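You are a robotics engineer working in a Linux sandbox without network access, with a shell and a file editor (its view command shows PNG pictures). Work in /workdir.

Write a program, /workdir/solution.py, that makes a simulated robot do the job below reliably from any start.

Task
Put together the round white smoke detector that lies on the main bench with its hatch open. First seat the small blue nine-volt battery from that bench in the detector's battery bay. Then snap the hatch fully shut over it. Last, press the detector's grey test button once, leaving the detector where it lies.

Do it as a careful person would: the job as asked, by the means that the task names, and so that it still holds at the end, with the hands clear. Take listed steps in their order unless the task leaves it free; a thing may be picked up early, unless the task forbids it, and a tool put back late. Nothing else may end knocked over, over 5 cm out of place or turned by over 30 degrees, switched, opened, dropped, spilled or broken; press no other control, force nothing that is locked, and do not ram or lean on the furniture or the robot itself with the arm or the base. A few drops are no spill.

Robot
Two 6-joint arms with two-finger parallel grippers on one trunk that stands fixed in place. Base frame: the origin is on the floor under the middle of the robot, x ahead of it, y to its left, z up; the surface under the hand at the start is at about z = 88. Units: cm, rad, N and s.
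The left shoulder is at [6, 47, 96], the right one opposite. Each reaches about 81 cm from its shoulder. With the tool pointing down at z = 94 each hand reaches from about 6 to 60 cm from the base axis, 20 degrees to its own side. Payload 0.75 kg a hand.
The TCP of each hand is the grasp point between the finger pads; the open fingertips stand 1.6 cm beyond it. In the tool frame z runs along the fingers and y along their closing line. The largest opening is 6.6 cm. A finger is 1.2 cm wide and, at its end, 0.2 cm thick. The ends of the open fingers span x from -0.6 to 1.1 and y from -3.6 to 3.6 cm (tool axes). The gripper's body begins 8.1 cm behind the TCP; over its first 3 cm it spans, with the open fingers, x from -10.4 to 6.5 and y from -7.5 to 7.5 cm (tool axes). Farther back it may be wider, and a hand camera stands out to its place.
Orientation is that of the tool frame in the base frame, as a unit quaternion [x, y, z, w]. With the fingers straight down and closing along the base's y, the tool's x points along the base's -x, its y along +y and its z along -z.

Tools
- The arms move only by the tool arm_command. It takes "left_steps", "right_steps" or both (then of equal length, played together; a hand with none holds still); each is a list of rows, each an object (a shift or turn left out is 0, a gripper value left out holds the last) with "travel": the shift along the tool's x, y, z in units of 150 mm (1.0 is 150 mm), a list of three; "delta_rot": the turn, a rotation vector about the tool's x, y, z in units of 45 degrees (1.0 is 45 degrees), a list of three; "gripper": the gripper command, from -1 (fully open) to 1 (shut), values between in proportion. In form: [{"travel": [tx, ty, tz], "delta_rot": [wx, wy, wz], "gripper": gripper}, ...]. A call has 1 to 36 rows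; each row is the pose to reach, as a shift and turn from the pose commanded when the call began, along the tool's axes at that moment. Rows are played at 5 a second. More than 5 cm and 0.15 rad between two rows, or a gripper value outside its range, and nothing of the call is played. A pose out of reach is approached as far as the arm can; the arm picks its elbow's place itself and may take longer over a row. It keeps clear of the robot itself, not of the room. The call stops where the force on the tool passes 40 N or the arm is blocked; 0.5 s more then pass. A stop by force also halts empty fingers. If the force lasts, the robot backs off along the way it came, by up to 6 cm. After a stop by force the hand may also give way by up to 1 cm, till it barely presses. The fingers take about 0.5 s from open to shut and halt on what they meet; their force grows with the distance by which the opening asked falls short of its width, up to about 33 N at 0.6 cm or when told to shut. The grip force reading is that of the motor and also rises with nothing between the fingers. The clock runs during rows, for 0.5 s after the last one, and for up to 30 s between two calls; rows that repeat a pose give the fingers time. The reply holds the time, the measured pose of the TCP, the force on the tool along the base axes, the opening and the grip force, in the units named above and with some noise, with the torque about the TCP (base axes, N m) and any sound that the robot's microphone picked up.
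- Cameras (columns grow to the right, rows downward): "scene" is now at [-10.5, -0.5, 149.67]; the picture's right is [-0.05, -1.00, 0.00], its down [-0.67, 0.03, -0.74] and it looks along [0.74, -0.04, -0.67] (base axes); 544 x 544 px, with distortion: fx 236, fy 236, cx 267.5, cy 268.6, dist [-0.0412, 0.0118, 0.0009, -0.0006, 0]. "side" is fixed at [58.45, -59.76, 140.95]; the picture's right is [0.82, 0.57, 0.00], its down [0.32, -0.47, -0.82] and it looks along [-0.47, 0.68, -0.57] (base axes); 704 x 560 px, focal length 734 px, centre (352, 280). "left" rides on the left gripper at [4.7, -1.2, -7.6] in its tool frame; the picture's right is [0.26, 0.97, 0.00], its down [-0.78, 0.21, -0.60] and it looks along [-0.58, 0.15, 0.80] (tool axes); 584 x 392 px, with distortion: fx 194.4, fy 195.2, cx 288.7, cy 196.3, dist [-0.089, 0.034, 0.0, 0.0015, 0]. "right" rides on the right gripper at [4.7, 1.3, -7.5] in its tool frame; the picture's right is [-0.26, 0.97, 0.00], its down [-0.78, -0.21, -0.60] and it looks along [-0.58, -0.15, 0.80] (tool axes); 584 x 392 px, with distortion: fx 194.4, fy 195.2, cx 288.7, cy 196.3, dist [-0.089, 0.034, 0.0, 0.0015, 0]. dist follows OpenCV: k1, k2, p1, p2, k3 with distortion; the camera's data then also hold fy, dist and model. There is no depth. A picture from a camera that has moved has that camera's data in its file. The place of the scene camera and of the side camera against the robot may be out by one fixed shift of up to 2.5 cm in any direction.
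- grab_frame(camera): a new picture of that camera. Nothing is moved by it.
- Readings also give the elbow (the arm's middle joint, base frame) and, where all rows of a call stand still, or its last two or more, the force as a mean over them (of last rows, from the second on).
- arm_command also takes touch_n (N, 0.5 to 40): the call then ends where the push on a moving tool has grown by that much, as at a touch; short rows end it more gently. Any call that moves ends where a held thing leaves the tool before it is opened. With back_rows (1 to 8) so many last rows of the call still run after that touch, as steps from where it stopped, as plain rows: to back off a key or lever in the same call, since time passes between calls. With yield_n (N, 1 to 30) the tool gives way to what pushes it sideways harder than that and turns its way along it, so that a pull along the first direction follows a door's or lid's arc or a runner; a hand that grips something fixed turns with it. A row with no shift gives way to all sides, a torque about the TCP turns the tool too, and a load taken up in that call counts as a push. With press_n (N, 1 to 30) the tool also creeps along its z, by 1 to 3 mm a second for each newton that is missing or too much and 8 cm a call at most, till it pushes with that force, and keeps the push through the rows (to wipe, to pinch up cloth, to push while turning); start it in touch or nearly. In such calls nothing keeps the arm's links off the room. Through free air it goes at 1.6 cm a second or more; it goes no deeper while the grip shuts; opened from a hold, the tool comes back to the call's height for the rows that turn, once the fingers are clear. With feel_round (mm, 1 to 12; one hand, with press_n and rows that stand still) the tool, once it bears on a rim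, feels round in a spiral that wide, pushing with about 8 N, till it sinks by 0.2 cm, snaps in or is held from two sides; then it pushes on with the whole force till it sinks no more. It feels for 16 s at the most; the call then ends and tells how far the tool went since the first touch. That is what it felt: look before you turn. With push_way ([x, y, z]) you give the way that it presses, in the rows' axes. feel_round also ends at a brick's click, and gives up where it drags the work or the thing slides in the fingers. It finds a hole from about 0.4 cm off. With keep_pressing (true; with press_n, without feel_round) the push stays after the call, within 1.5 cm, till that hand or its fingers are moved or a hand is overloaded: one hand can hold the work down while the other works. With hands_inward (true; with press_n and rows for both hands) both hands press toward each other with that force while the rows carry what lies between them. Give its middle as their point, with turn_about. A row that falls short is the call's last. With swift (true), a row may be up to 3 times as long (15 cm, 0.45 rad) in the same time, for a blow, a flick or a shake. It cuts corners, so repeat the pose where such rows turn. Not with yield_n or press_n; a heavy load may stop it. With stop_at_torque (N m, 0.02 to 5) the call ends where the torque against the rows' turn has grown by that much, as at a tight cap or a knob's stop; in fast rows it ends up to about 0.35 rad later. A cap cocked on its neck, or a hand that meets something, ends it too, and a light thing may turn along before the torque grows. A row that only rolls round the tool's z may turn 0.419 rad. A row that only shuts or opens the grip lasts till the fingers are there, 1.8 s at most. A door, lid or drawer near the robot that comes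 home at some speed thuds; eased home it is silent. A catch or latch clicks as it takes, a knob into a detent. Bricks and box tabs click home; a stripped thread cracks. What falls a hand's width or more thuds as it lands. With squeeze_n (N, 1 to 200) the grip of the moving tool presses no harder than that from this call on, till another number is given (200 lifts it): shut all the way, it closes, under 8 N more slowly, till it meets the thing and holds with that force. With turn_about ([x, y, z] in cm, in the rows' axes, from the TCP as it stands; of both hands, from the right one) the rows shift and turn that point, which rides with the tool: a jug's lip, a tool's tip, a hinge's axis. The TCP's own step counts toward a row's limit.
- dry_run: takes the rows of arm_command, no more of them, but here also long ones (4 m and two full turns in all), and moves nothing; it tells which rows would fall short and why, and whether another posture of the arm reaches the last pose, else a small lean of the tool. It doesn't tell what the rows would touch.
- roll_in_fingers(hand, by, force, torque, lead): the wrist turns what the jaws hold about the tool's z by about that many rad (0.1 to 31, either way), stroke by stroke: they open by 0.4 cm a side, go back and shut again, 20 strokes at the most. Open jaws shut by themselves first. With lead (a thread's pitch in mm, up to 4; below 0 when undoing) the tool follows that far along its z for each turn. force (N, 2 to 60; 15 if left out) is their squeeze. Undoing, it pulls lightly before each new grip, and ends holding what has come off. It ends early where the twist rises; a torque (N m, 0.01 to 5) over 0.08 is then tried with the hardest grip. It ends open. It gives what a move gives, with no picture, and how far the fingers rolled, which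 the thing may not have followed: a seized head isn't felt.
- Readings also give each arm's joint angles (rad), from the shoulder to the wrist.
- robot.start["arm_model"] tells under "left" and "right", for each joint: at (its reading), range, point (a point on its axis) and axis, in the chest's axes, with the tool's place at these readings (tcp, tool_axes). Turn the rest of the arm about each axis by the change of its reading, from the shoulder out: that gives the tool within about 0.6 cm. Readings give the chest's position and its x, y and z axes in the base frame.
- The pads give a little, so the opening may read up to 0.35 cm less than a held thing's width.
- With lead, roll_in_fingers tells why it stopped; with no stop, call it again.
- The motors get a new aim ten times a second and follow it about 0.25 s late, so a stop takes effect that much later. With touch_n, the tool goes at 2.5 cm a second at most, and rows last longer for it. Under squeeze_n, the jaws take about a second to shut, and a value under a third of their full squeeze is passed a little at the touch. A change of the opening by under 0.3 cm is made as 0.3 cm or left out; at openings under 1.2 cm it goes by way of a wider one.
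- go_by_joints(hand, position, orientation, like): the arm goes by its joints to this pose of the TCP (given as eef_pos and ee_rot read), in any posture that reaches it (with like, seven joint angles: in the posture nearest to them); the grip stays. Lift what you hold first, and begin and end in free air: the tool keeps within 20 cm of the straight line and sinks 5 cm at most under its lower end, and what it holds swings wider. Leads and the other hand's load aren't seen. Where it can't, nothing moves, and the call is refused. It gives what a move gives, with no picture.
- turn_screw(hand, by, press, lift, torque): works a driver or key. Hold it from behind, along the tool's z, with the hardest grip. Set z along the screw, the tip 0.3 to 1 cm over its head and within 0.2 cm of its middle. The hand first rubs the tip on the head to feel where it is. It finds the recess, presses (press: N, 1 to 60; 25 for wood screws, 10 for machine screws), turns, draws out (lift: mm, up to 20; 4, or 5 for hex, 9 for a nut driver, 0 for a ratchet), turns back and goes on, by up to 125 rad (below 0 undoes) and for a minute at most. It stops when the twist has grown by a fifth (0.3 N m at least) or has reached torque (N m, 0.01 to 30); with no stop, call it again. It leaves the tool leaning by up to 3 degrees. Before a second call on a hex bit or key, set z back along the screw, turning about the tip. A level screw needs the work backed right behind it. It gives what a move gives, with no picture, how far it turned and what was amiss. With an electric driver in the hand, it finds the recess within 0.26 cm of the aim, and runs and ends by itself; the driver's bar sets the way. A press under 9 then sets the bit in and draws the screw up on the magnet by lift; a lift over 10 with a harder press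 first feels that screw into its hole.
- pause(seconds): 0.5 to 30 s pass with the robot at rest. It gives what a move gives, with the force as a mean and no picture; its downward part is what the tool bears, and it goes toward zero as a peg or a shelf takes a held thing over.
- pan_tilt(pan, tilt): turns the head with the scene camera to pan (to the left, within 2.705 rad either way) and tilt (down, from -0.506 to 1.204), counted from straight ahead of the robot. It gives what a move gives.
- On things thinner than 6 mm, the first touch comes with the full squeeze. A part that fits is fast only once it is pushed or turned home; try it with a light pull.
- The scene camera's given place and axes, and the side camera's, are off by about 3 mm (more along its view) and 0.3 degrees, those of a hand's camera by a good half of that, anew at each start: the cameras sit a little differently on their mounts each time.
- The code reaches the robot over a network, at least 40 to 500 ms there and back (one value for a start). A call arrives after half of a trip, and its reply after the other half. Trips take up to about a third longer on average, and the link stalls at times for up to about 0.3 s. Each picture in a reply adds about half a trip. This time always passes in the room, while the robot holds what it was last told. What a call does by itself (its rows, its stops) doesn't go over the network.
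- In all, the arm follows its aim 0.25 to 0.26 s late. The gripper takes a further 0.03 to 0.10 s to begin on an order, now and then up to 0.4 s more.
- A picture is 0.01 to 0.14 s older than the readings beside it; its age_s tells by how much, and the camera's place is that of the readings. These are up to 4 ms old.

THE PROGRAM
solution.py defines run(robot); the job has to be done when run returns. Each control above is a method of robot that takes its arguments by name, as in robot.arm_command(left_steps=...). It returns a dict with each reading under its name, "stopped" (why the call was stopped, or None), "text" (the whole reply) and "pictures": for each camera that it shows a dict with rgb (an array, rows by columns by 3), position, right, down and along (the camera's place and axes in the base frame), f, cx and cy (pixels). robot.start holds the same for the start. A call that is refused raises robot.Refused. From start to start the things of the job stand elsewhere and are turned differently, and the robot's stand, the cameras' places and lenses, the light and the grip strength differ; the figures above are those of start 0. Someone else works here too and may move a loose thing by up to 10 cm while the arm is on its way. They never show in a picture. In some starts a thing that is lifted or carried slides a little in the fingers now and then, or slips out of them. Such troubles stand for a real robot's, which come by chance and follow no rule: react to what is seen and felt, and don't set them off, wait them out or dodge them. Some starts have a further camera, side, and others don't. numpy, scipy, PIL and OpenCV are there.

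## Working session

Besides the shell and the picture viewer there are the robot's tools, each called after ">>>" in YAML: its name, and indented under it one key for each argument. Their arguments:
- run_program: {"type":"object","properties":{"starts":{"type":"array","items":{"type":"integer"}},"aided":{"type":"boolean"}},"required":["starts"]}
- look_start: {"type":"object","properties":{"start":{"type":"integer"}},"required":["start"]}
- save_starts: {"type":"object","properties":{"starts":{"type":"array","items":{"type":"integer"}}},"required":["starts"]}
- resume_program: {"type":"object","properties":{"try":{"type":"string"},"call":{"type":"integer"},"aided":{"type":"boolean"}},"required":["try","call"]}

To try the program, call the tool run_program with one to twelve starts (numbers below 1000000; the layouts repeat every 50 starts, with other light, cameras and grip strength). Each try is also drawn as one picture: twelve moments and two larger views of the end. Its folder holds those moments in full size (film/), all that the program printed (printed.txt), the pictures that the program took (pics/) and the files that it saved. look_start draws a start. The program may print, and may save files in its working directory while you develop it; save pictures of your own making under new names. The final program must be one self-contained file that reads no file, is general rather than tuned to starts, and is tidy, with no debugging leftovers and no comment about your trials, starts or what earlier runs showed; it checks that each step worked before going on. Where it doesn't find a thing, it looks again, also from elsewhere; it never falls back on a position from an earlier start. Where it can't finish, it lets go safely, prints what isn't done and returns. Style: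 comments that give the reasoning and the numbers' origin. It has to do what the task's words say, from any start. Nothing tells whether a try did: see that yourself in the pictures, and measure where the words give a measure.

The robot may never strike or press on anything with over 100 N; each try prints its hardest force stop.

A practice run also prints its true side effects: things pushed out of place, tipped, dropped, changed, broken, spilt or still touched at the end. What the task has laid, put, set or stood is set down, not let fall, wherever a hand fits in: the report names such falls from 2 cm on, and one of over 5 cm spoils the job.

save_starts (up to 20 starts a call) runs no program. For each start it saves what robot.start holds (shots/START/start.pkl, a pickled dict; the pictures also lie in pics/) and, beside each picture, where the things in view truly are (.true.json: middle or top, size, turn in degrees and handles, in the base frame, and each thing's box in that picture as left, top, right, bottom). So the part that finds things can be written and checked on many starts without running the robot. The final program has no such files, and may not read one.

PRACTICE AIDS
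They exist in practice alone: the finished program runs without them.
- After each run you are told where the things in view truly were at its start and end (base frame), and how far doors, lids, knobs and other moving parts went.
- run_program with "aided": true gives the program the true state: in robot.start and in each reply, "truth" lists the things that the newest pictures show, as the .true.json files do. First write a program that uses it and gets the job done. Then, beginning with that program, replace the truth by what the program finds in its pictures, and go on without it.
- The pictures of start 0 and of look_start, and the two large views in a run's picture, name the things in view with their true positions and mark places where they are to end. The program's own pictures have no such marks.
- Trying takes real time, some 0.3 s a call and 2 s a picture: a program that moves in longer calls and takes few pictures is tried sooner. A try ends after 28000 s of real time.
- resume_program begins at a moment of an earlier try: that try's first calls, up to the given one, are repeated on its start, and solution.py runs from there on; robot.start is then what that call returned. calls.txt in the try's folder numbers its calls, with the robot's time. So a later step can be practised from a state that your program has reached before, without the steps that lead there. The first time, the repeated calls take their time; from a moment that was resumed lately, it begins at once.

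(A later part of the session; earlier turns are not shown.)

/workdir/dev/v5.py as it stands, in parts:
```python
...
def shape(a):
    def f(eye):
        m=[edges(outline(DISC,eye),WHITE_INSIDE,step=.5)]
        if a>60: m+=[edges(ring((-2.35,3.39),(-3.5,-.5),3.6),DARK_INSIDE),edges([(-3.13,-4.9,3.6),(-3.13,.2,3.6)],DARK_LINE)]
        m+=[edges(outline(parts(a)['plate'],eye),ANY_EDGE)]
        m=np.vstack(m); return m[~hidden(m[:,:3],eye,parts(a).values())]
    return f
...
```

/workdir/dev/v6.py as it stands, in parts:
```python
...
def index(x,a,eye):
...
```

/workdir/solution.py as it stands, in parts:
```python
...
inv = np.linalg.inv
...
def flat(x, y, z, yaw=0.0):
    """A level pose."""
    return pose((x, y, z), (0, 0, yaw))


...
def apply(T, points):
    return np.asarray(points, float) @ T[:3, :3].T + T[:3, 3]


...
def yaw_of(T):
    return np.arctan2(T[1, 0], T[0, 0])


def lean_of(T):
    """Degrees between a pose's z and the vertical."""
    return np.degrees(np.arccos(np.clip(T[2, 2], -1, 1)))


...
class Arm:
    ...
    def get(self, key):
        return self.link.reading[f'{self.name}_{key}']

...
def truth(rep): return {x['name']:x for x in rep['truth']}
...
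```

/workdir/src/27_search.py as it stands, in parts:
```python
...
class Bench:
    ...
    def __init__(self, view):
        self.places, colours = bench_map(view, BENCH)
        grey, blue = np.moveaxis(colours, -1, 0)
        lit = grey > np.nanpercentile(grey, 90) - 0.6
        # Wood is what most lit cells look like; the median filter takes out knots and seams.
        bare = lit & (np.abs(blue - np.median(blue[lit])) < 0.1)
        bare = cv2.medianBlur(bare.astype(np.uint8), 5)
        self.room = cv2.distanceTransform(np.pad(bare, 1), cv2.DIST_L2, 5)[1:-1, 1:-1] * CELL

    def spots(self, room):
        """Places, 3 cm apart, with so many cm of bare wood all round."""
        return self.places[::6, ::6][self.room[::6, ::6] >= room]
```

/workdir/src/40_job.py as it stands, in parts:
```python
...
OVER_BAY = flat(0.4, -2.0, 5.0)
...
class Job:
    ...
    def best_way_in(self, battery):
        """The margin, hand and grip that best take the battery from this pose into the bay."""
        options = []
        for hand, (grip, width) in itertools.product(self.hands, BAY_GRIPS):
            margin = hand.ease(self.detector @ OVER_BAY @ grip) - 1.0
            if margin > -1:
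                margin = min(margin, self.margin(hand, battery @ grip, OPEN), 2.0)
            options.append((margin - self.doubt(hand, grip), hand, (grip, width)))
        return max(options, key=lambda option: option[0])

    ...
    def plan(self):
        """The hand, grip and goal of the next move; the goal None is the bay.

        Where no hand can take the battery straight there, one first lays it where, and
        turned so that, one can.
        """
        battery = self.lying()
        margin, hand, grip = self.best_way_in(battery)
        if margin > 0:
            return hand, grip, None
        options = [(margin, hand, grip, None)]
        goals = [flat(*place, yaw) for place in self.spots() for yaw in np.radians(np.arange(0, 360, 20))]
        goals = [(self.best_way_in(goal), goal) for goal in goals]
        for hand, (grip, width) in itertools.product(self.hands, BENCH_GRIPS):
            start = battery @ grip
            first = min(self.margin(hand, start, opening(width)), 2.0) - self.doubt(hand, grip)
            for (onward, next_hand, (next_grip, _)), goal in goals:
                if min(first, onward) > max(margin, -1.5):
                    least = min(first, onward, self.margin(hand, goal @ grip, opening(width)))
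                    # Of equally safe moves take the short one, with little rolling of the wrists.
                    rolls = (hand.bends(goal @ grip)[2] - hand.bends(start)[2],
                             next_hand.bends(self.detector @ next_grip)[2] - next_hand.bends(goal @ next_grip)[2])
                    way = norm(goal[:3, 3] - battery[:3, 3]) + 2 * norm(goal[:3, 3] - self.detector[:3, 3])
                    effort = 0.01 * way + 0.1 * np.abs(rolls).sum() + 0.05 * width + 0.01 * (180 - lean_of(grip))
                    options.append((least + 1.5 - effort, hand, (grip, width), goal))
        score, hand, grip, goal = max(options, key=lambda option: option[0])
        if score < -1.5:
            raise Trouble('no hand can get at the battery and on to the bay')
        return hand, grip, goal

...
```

View /workdir/dev/a.png

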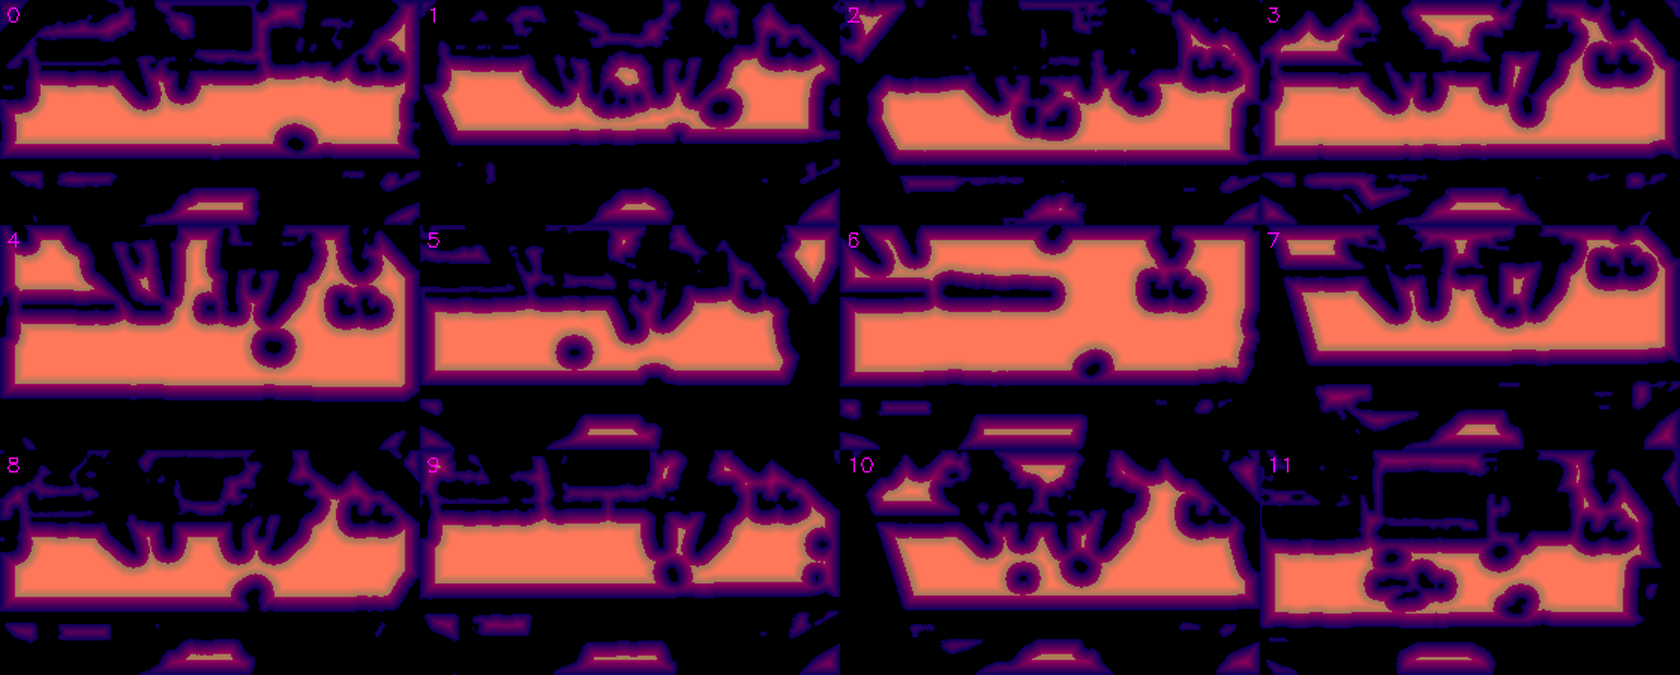

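```bash
cd /workdir; python3 - <<'EOF'
p='src/27_search.py'; s=open(p).read()
a=s.index("        grey, blue = np.moveaxis(colours, -1, 0)"); b=s.index("        self.room = cv2")
s=s[:a]+'''        grey, blue = np.moveaxis(colours, -1, 0)
        lit = grey > np.nanpercentile(grey, 90) - 0.6
        # Wood is what most lit cells look like; white things are bluer by 0.08 or more.
        near = lit & (self.places[..., 0] < 50)
        bare = lit & (np.abs(blue - np.median(blue[near]) + 0.025) < 0.075)
        # The median filter takes out knots and seams; the bench is the largest piece left.
        _, pieces = cv2.connectedComponents(cv2.medianBlur(bare.astype(np.uint8), 5))
        bare = np.uint8(pieces == 1 + np.argmax(np.bincount(pieces.ravel(), minlength=2)[1:]))
'''+s[b:]
open(p,'w').write(s)
p='src/40_job.py'; s=open(p).read()
s=s.replace("@ OVER_BAY @ grip) - 1.0\n            if margin > -1:","@ OVER_BAY @ grip) - 2.0\n            if margin > -2:")
s=s.replace("if min(first, onward) > max(margin, -1.5):","if min(first, onward) > max(margin + 0.7, -1.5):")
open(p,'w').write(s)
EOF
python3 dev/w5.py
cat > dev/wrap.py <<'EOF'


# ======================= dev wrapper =======================
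import pickle, traceback, time as _time
np.set_printoptions(precision=2, suppress=True, linewidth=200)
class Logged:
    def __init__(s, robot):
        s.r=robot; s.start=robot.start; s.Refused=robot.Refused; s.log=[]; s.tag=''; s.truth={}; s.notes={}
    def __getattr__(s,name):
        def f(**k):
            rep=getattr(s.r,name)(**k); s.log.append((name,s.tag,k,rep))
            s.truth.update({x['name']:x for x in rep.get('truth',[])})
            extra={a:b for a,b in rep.items() if not a.startswith(('left_','right_','chest','head')) and a not in ('text','clock','truth','pictures','taken') and 'joints allow' not in a and b}
            if extra: print('   #%d'%len(s.log),extra)
            return rep
        return f
    def save(s):
        pickle.dump((s.start,s.log),open('log.pkl','wb')); pickle.dump(s.notes,open('notes.pkl','wb'))
def _p(T): return '-' if T is None else '%s y%.0f l%.0f'%(T[:3,3],np.degrees(yaw_of(T)),lean_of(T))
def _trace(name):
    f=getattr(Job,name)
    def g(self,*a,**k):
        rb=self.link.robot; old=rb.tag
        if name not in ('look','see_detector','see_hatch'): rb.tag=name; print('>>',name,'#%d t=%.0f'%(len(rb.log),self.link.reading['clock']))
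        out='raised'
        try:
            out=f(self,*a,**k); return out
        finally:
            rb.tag=old
            if name=='plan' and out!='raised':
                G=out[1][0]; print('   plan',out[0].name,'yaw %.0f tilt %.0f'%(np.degrees(yaw_of(G)),np.degrees(np.arcsin(G[2,0]))),_p(out[2]))
            if name in ('look','inspect_detector','locate_battery','see_hatch') or (name=='see_detector' and old in ('push_home','sweep_hatch','press_button')):
                tr=rb.truth; t=''
                b,d=tr.get('nine-volt battery'),tr.get('smoke detector')
                if b and d:
                    t='TRUE bat %s y%.0f l%.0f det %s y%.0f h%.0f'%(np.array(b['centre']),b['yaw'],b['tilt'],np.array(d['centre'][:2]),d['yaw'],tr['battery hatch']['now'])
                    t+=' rel %s'%apply(inv(flat(*d['centre'][:2],88,np.radians(d['yaw']))),b['centre'])
                rel=None if self.battery is None else inv(self.detector)@self.battery
                print('   #%d %s %s=%s gap %.2f| bat %s | det %s | rel %s | %s'%(len(rb.log),self.hand and self.hand.name[0],name,out if not isinstance(out,View) else 'ok',self.hand.gap() if self.hand else 0,_p(self.battery),_p(self.detector),_p(rel),t))
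                rb.notes[len(rb.log)-1]=dict(battery=self.battery,detector=self.detector,angle=self.shape.angle,held=self.held,mount=self.hand and self.hand.mount)
    setattr(Job,name,g)
for _n in 'look see_detector inspect_detector locate_battery plan pick insert set_down let_go push_home sweep_hatch see_hatch shut_hatch press_button survey'.split():
    if hasattr(Job,_n): _trace(_n)
_run=run
def run(robot):
    rb=Logged(robot)
    try: _run(rb)
    except Exception: traceback.print_exc(file=__import__('sys').stdout)
    finally:
        print('END calls',len(rb.log),'pictures',sum(n=='grab_frame' for n,*_ in rb.log),'clock',[r['clock'] for *_,r in rb.log if 'clock' in r][-1:],'cpu %.0f'%_time.process_time()); rb.save()
EOF
cat > dev/build.sh <<'EOF'
#!/bin/bash
cd /workdir; if [ "$1" = final ]; then cat src/*.py > solution.py; else cat src/*.py dev/wrap.py $1 > solution.py; fi; python3 -c "import solution"; wc -l solution.py
EOF
chmod +x dev/build.sh; dev/build.sh
```

```text
0 0.0s 41 det [40.  0.] bat [ 29.1 -27.3] -115 | right yaw  90 tilt 25 w4.8 m 10.9 
1 0.0s 24 det [45.  0.] bat [ 40.6 -30.7]   88 | right yaw  90 tilt 33 w4.8 m 7.3 
2 0.0s 41 det [40.  0.] bat [ 46.6 -29.9]   50 | right yaw  90 tilt 25 w4.8 m 8.0 
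3 0.0s 41 det [40.  5.] bat [ 41.9 -18.9]    9 | right yaw  90 tilt 33 w4.8 m 10.7 
4 0.0s 58 det [35.  5.] bat [ 36.5 -20.7]  -95 | right yaw  90 tilt 33 w4.8 m 7.2 
5 0.7s 39 det [40. 10.] bat [44.6 -1.1]   18 | right yaw  90 tilt 27 w4.8 m 2.0 -> [ -6.42 -11.76] -100 m 2.5 roll -3.4 left yaw  90 tilt 25 w4.8 1.3
6 2.2s 62 det [40. 15.] bat [ 29.5 -13.4]  -63 | right yaw   0 tilt  0 w2.6 m 7.7 -> [ -6.71 -15.72]  -80 m 1.5 roll 0.4 left yaw  90 tilt 25 w4.8 1.3
7 1.6s 35 det [45.  5.] bat [ 46.9 -12.6]   93 | right yaw   0 tilt  0 w2.6 m 3.1 -> [-10.67  -6.33] -100 m 1.6 roll -2.6 left yaw  90 tilt 25 w4.8 1.3
8 0.0s 26 det [40.  0.] bat [ 29.4 -15.3]  -53 | right yaw  90 tilt 25 w4.8 m 3.0 
9 1.1s 38 det [45.  5.] bat [ 36.7 -14.5]   29 | right yaw 180 tilt  0 w2.6 m 3.8 -> [-11.04  -6.71]  -80 m 2.4 roll 2.1 left yaw  90 tilt 25 w4.8 1.3
10 0.0s 31 det [40.  0.] bat [ 38.6 -11.6] -110 | right yaw  90 tilt 25 w4.8 m 0.4 
11 0.7s 27 det [35. 10.] bat [43.6 -9.5]   99 | right yaw 180 tilt  0 w2.6 m 3.4 -> [ -6.91 -14.04] -140 m 2.4 roll -1.8 left yaw  90 tilt 25 w4.8 1.3
12 0.0s 40 det [35.  0.] bat [ 38.2 -22.2]   38 | right yaw  90 tilt 25 w4.8 m 7.0 
13 0.0s 35 det [40.  0.] bat [ 43.9 -23.8]  177 | right yaw  90 tilt 25 w4.8 m 2.6 
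14 1.0s 28 det [40. 10.] bat [ 34.3 -13.9] -110 | right yaw   0 tilt  0 w2.6 m 7.1 -> [-10.97  -8.07] -100 m 1.8 roll 0.1 left yaw  90 tilt 25 w4.8 1.3
15 0.0s 41 det [40.  0.] bat [ 29.8 -12.6]  -53 | right yaw  90 tilt 25 w4.8 m 3.6 
16 0.7s 18 det [45.  5.] bat [32.5 -5.7] -174 | left yaw -90 tilt-14 w4.8 m 2.5 -> [-7.67  9.21] -100 m 1.9 roll 1.2 left yaw  90 tilt 25 w4.8 1.3
17 1.5s 47 det [40. 15.] bat [ 41.7 -15.4]  -32 | right yaw 180 tilt  0 w2.6 m 8.7 -> [ -2.79 -16.07] -100 m 1.5 roll 1.4 left yaw  90 tilt 25 w4.8 1.3
18 0.0s 45 det [40.  5.] bat [ 35.  -15.4]  -18 | right yaw  90 tilt 33 w4.8 m 2.1 
19 1.0s 38 det [40. 10.] bat [36.7 -7.2]   77 | right yaw 180 tilt  0 w2.6 m 1.9 -> [-8.63 -8.54]  -60 m 1.7 roll 2.6 left yaw  90 tilt 25 w4.8 1.3
20 0.0s 29 det [35.  0.] bat [ 37.9 -18.6]   51 | right yaw  90 tilt 25 w4.8 m 4.7 
21 0.0s 42 det [35.  5.] bat [ 32.6 -15.5]   -4 | right yaw  90 tilt 33 w4.8 m 4.9 
22 1.1s 41 det [45. 10.] bat [ 44.1 -12.6]   91 | right yaw   0 tilt  0 w2.6 m 5.5 -> [ -8.61 -13.86] -120 m 1.6 roll -2.4 left yaw  90 tilt 25 w4.8 1.3
23 1.2s 36 det [35. 10.] bat [ 36.9 -11.1]   12 | right yaw 180 tilt  0 w2.6 m 7.0 -> [ -5.94 -11.24]  -60 m 1.4 roll 1.5 left yaw  90 tilt 25 w4.8 1.3
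24 0.0s 24 det [40.  5.] bat [ 36.  -10.6]   -4 | right yaw  90 tilt 33 w4.8 m 5.4 
25 0.0s 54 det [35.  5.] bat [ 42.3 -23.4] -110 | right yaw  90 tilt 33 w4.8 m 8.5 
26 0.6s 39 det [45. 10.] bat [49.5 -7. ]  -28 | right yaw -90 tilt-14 w4.8 m 2.4 -> [ -6.34 -11.48]  -80 m 1.8 roll 1.3 left yaw  90 tilt 33 w4.8 1.3
27 0.0s 21 det [40. 10.] bat [ 34.7 -14.4] -137 | left yaw  90 tilt 33 w4.8 m 1.1 
28 2.0s 43 det [35.  5.] bat [ 39.  -10.3]  164 | right yaw   0 tilt 14 w2.6 m 2.0 -> [-9.48 -8.63]  -60 m 2.2 roll -1.8 right yaw  90 tilt 33 w4.8 2.0
29 0.0s 38 det [40.  5.] bat [ 33.  -21.2] -110 | right yaw  90 tilt 33 w4.8 m 11.4 
30 0.0s 20 det [45.  0.] bat [ 51.3 -10.6]  -26 | right yaw  90 tilt 33 w4.8 m 1.9 
31 0.0s 53 det [35.  5.] bat [ 36.4 -25.2] -125 | right yaw  90 tilt 33 w4.8 m 8.3 
32 0.0s 44 det [35.  5.] bat [ 26.5 -15.5]   63 | right yaw  90 tilt 33 w4.8 m 7.4 
33 0.0s 17 det [45.  5.] bat [42.2 -8. ] -123 | left yaw  90 tilt 33 w4.8 m 0.9 
34 1.3s 39 det [45. 10.] bat [ 37.9 -20.7] -132 | right yaw   0 tilt  0 w2.6 m 8.7 -> [ -5.73 -15.51] -120 m 1.6 roll -0.0 left yaw  90 tilt 25 w4.8 1.3
35 0.0s 27 det [45.  0.] bat [ 43.  -24.3]  -96 | right yaw  90 tilt 33 w4.8 m 5.4 
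36 1.2s 39 det [40. 15.] bat [ 33.5 -14.2]  -88 | right yaw 180 tilt  0 w2.6 m 11.0 -> [ -2.66 -16.57]  -80 m 1.6 roll -0.0 left yaw  90 tilt 25 w4.8 1.3
37 0.0s 37 det [40.  5.] bat [ 27.  -17.8] -169 | right yaw  90 tilt 33 w4.8 m 2.2 
38 0.9s 34 det [35. 10.] bat [ 41.7 -15.5]  -19 | right yaw 180 tilt  0 w2.6 m 7.8 -> [ -5.05 -14.91]  -80 m 2.0 roll 1.4 left yaw  90 tilt 33 w4.8 1.3
39 0.0s 30 det [45.  0.] bat [ 49.2 -23.9]   63 | right yaw  90 tilt 25 w4.8 m 2.3 
1318 solution.py
```

View /workdir/dev/a.png

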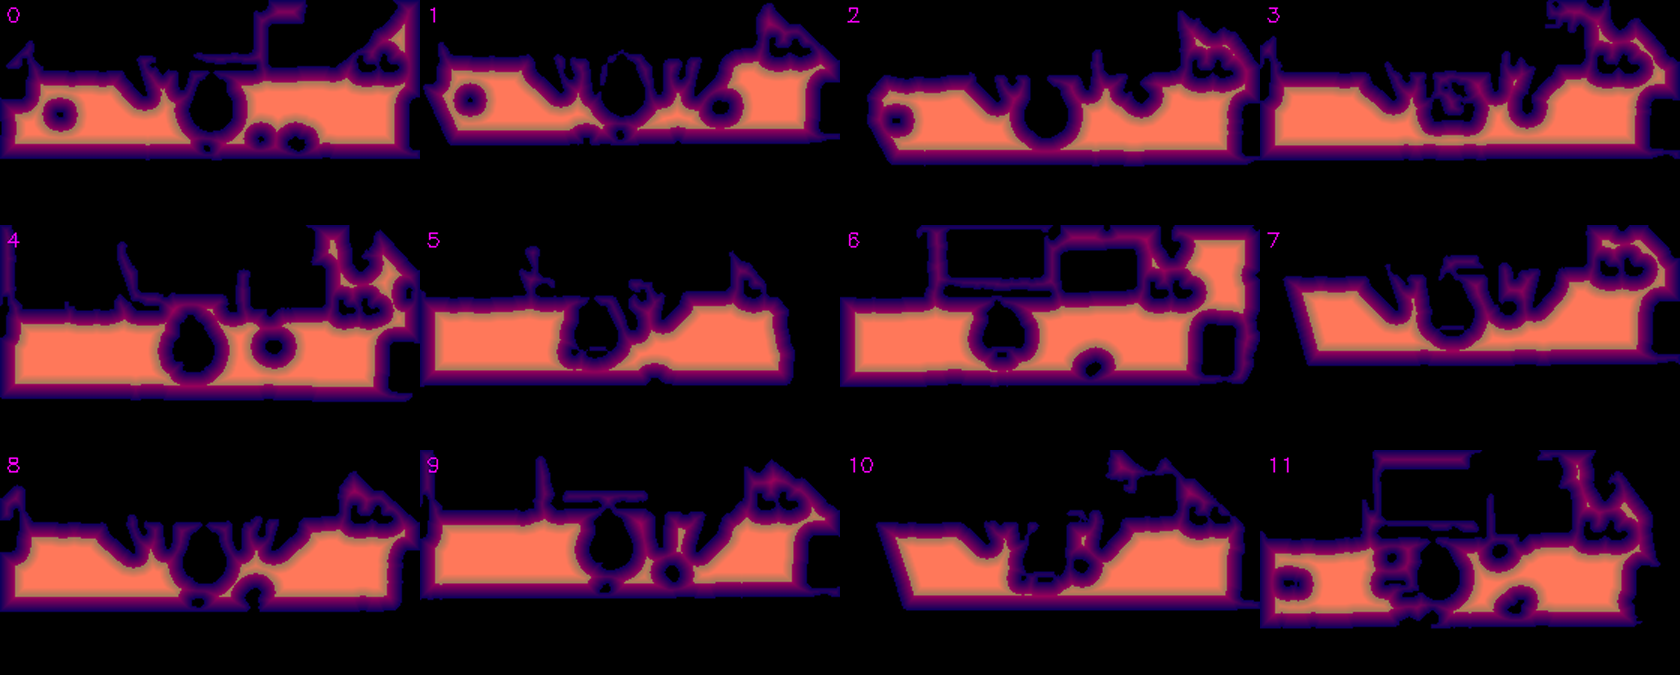

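>>> run_program:
  starts: [14,0]
  aided: true

```text
start 14: the program ran to its end; ended at 148 s after 76 calls; force stops 0; side effects: none; picture: runs/013_start14/film.png
truly, at the start (base frame, cm): nine-volt battery middle [34.3, -13.9, 88.8], turned -110.0 degrees; detector battery bay top [38.0, 9.9, 89.2], turned -90.0 degrees; battery hatch middle [41.1, 10.0, 94.8], turned to 105.0 degrees (shut 0.0, open 105.0); detector test button middle [43.0, 11.0, 92.2], slid to -0.0 (shut 0.0, open 0.4); battery contact springs middle [38.0, 7.5, 90.2], slid to -0.0 (shut 0.0, open 0.5); smoke detector middle [40.0, 10.0, 89.8], turned -90.0 degrees; filled trim board middle [60.0, -20.0, 88.9], turned -88.0 degrees; marked drawer front middle [64.0, 12.0, 90.1], turned -90.0 degrees
truly, at the end (base frame, cm): nine-volt battery middle [37.9, 10.0, 90.0], turned -90.0 degrees; detector battery bay top [38.0, 9.9, 89.2], turned -90.0 degrees; battery hatch middle [37.0, 10.0, 91.6], turned to -0.0 degrees (shut 0.0, open 105.0); detector test button middle [43.0, 10.9, 92.2], slid to -0.0 (shut 0.0, open 0.4); battery contact springs middle [37.9, 7.4, 90.2], slid to 0.08 (shut 0.0, open 0.5); smoke detector middle [40.0, 10.0, 89.8], turned -90.0 degrees; marked drawer front middle [64.0, 12.0, 90.1], turned -90.0 degrees; freshly filled sample board middle [35.0, -58.0, 88.9], turned -93.0 degrees; mitred return piece middle [57.0, -40.0, 88.9], turned -90.0 degrees; filled trim board middle [60.0, -20.0, 88.9], turned -88.0 degrees; mitred return piece middle [57.0, -47.5, 88.9], turned -85.0 degrees
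truly, parts that move: battery hatch turns from 0 (shut) to 105 (open) degrees: 105 at the start, -0 to 105 on the way, -0 at the end; detector test button slides from 0 (shut) to 4 (open) mm: -0 at the start, -0 to -0 on the way, -0 at the end; battery contact springs slides from 0 (shut) to 5 (open) mm: -0 at the start, -0 to 0.8 on the way, 0.8 at the end
E bat [37.9  9.7 92.9] y-90 l2 det [40. 10.] y-90 h105 rel [ 0.3 -2.1  4.9]
   #65 l look=True gap 4.76| bat [37.86  9.28 92.19] y-90 l1 | det [39.85  9.53 88.1 ] y-90 l1 | rel [ 0.31 -1.92  4.11] y0 l1 | TRUE bat [38.   9.7 92. ] y-90 l1 det [40. 10.] y-90 h105 rel [ 0.3 -2.   4. ]
   #68 l look=True gap 5.36| bat [37.84  9.74 90.26] y-90 l1 | det [39.88  9.62 88.06] y-90 l1 | rel [-0.09 -2.01  2.23] y0 l2 | TRUE bat [38.  10.1 90. ] y-90 l0 det [40.  10.1] y-90 h105 rel [ 0. -2.  2.]
>> shut_hatch #68 t=126
>> sweep_hatch #68 t=126
   #71 l see_detector=True gap 0.00| bat [37.84  9.74 90.26] y-90 l1 | det [40.07  9.74 88.  ] y-89 l2 | rel [ 0.03 -2.29  2.21] y-0 l3 | TRUE bat [38.  10.1 90. ] y-90 l0 det [40.  10.1] y-90 h105 rel [ 0. -2.  2.]
   #73 {'heard': 'click'}
   #76 l see_hatch=raised gap 6.58| bat [37.84  9.74 90.26] y-90 l1 | det [40.07  9.74 88.  ] y-89 l2 | rel [ 0.03 -2.29  2.21] y-0 l3 | TRUE bat [37.9 10.  90. ] y-90 l0 det [40. 10.] y-90 h-0 rel [ 0.  -2.1  2. ]
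Traceback (most recent call last):
  File "solution.py", line 1315, in run
    try: _run(rb)
         ~~~~^^^^
  File "solution.py", line 1266, in run
    job.shut_hatch()
    ~~~~~~~~~~~~~~^^
  File "solution.py", line 1295, in g
    out=f(self,*a,**k); return out
  File "solution.py", line 1236, in shut_hatch
    if self.see_hatch() < 5 and self.link.clicks > clicks:
       ~~~~~~~~~~~~~~^^
  File "solution.py", line 1295, in g
    out=f(self,*a,**k); return out
  File "solution.py", line 1223, in see_hatch
    self.see_detector(view)
    ~~~~~~~~~~~~~~~~~^^^^^^
  File "solution.py", line 1295, in g
    out=f(self,*a,**k); return out
  File "solution.py", line 959, in see_detector
    found = follow_detector(view, self.shape, self.detector)
  File "solution.py", line 426, in follow_detector
    T = view.fit(shape.edges, guess, (1, 1, 1, 2, 2, 3), reaches)
  File "solution.py", line 243, in fit
    marks = self.visible(shape, T)
  File "solution.py", line 224, in visible
    marks = shape(apply(inv(T), self.eye))
  File "solution.py", line 384, in edges
    return self.unhidden([disc_edges(eye), self.inner_edges(eye)], eye)
                                           ~~~~~~~~~~~~~~~~^^^^^
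  File "solution.py", line 381, in inner_edges
    return self.unhidden(marks + [BAY_MARKS] * (self.angle > 45), eye)
                                 ~~~~~~~~~~~~^~~~~~~~~~~~~~~~~~~
TypeError: can't multiply sequence by non-int of type 'numpy.bool'
END calls 76 pictures 29 clock [147.0] cpu 9

start 0: the program ran to its end; ended at 172 s after 116 calls; force stops 0; side effects: none; picture: runs/013_start0/film.png
truly, at the start (base frame, cm): nine-volt battery middle [29.1, -27.3, 88.8], turned -115.0 degrees; detector battery bay top [38.0, -0.1, 89.2], turned -90.0 degrees; battery hatch middle [41.1, 0.0, 94.8], turned to 105.0 degrees (shut 0.0, open 105.0); detector test button middle [43.0, 1.0, 92.2], slid to -0.0 (shut 0.0, open 0.4); battery contact springs middle [38.0, -2.5, 90.2], slid to -0.0 (shut 0.0, open 0.5); smoke detector middle [40.0, 0.0, 89.8], turned -90.0 degrees; filled trim board middle [60.0, -30.0, 88.9], turned -88.0 degrees; mitred return piece middle [57.0, -50.0, 88.9], turned -90.0 degrees; marked drawer front middle [64.0, 2.0, 90.1], turned -90.0 degrees
truly, at the end (base frame, cm): nine-volt battery middle [38.6, 0.8, 90.0], turned -89.0 degrees; detector battery bay top [38.5, 0.7, 89.2], turned -89.0 degrees; battery hatch middle [37.6, 0.8, 91.8], turned to 3.6 degrees (shut 0.0, open 105.0); detector test button middle [43.5, 1.8, 92.2], slid to -0.0 (shut 0.0, open 0.4); battery contact springs middle [38.5, -1.8, 90.2], slid to 0.08 (shut 0.0, open 0.5); smoke detector middle [40.5, 0.8, 89.8], turned -89.0 degrees; marked drawer front middle [64.0, 2.0, 90.1], turned -90.0 degrees; filled trim board middle [60.0, -30.0, 88.9], turned -88.0 degrees; freshly glued block middle [31.0, 74.0, 90.5], turned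 -88.0 degrees
truly, parts that move: battery hatch turns from 0 (shut) to 105 (open) degrees: 105 at the start, 2.5 to 105 on the way, 3.6 at the end; detector test button slides from 0 (shut) to 4 (open) mm: -0 at the start, -0 to -0 on the way, -0 at the end; battery contact springs slides from 0 (shut) to 5 (open) mm: -0 at the start, -0 to 0.8 on the way, 0.8 at the end; right runner screw slides from 0 (shut) to 14 (open) mm: 14 at the start, 14 to 14 on the way, 14 at the end; glue gun trigger slides from 0 (shut) to 9 (open) mm: -0 at the start, -0 to -0 on the way, -0 at the end; middle runner screw slides from 0 (shut) to 14 (open) mm: 0 at the start, 0 to 0 on the way, 0 at the end
t [38.4  0.5 90. ] y-90 l0 det [40.4  0.4] y-90 h105 rel [-0.1 -2.   2. ]
   #108 r see_detector=True gap 6.60| bat [38.25 -0.55 90.06] y-86 l3 | det [41.1  -0.55 87.69] y-90 l2 | rel [ 0.1  -2.85  2.36] y4 l5 | TRUE bat [38.6  0.7 90. ] y-90 l0 det [40.5  0.7] y-90 h105 rel [-0.  -1.9  2. ]
   #108 r look=True gap 6.60| bat [39.21 -0.37 90.07] y-90 l1 | det [41.1  -0.55 87.69] y-90 l2 | rel [-0.08 -1.89  2.38] y0 l3 | TRUE bat [38.6  0.7 90. ] y-90 l0 det [40.5  0.7] y-90 h105 rel [-0.  -1.9  2. ]
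>> shut_hatch #108 t=152
>> sweep_hatch #108 t=152
   #111 r see_detector=True gap 0.00| bat [39.21 -0.37 90.07] y-90 l1 | det [40.32 -0.28 87.54] y-88 l5 | rel [ 0.09 -1.33  2.42] y-1 l6 | TRUE bat [38.6  0.7 90. ] y-90 l0 det [40.5  0.7] y-90 h105 rel [-0.  -1.9  2. ]
   #116 r see_hatch=raised gap 6.60| bat [39.21 -0.37 90.07] y-90 l1 | det [40.32 -0.28 87.54] y-88 l5 | rel [ 0.09 -1.33  2.42] y-1 l6 | TRUE bat [38.6  0.8 90. ] y-89 l0 det [40.5  0.8] y-89 h4 rel [-0.03 -1.9   2.  ]
Traceback (most recent call last):
  File "solution.py", line 1315, in run
    try: _run(rb)
         ~~~~^^^^
  File "solution.py", line 1266, in run
    job.shut_hatch()
    ~~~~~~~~~~~~~~^^
  File "solution.py", line 1295, in g
    out=f(self,*a,**k); return out
  File "solution.py", line 1236, in shut_hatch
    if self.see_hatch() < 5 and self.link.clicks > clicks:
       ~~~~~~~~~~~~~~^^
  File "solution.py", line 1295, in g
    out=f(self,*a,**k); return out
  File "solution.py", line 1223, in see_hatch
    self.see_detector(view)
    ~~~~~~~~~~~~~~~~~^^^^^^
  File "solution.py", line 1295, in g
    out=f(self,*a,**k); return out
  File "solution.py", line 959, in see_detector
    found = follow_detector(view, self.shape, self.detector)
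  File "solution.py", line 426, in follow_detector
    T = view.fit(shape.edges, guess, (1, 1, 1, 2, 2, 3), reaches)
  File "solution.py", line 243, in fit
    marks = self.visible(shape, T)
  File "solution.py", line 224, in visible
    marks = shape(apply(inv(T), self.eye))
  File "solution.py", line 384, in edges
    return self.unhidden([disc_edges(eye), self.inner_edges(eye)], eye)
                                           ~~~~~~~~~~~~~~~~^^^^^
  File "solution.py", line 381, in inner_edges
    return self.unhidden(marks + [BAY_MARKS] * (self.angle > 45), eye)
                                 ~~~~~~~~~~~~^~~~~~~~~~~~~~~~~~~
TypeError: can't multiply sequence by non-int of type 'numpy.bool'
END calls 116 pictures 46 clock [171.7] cpu 13
```

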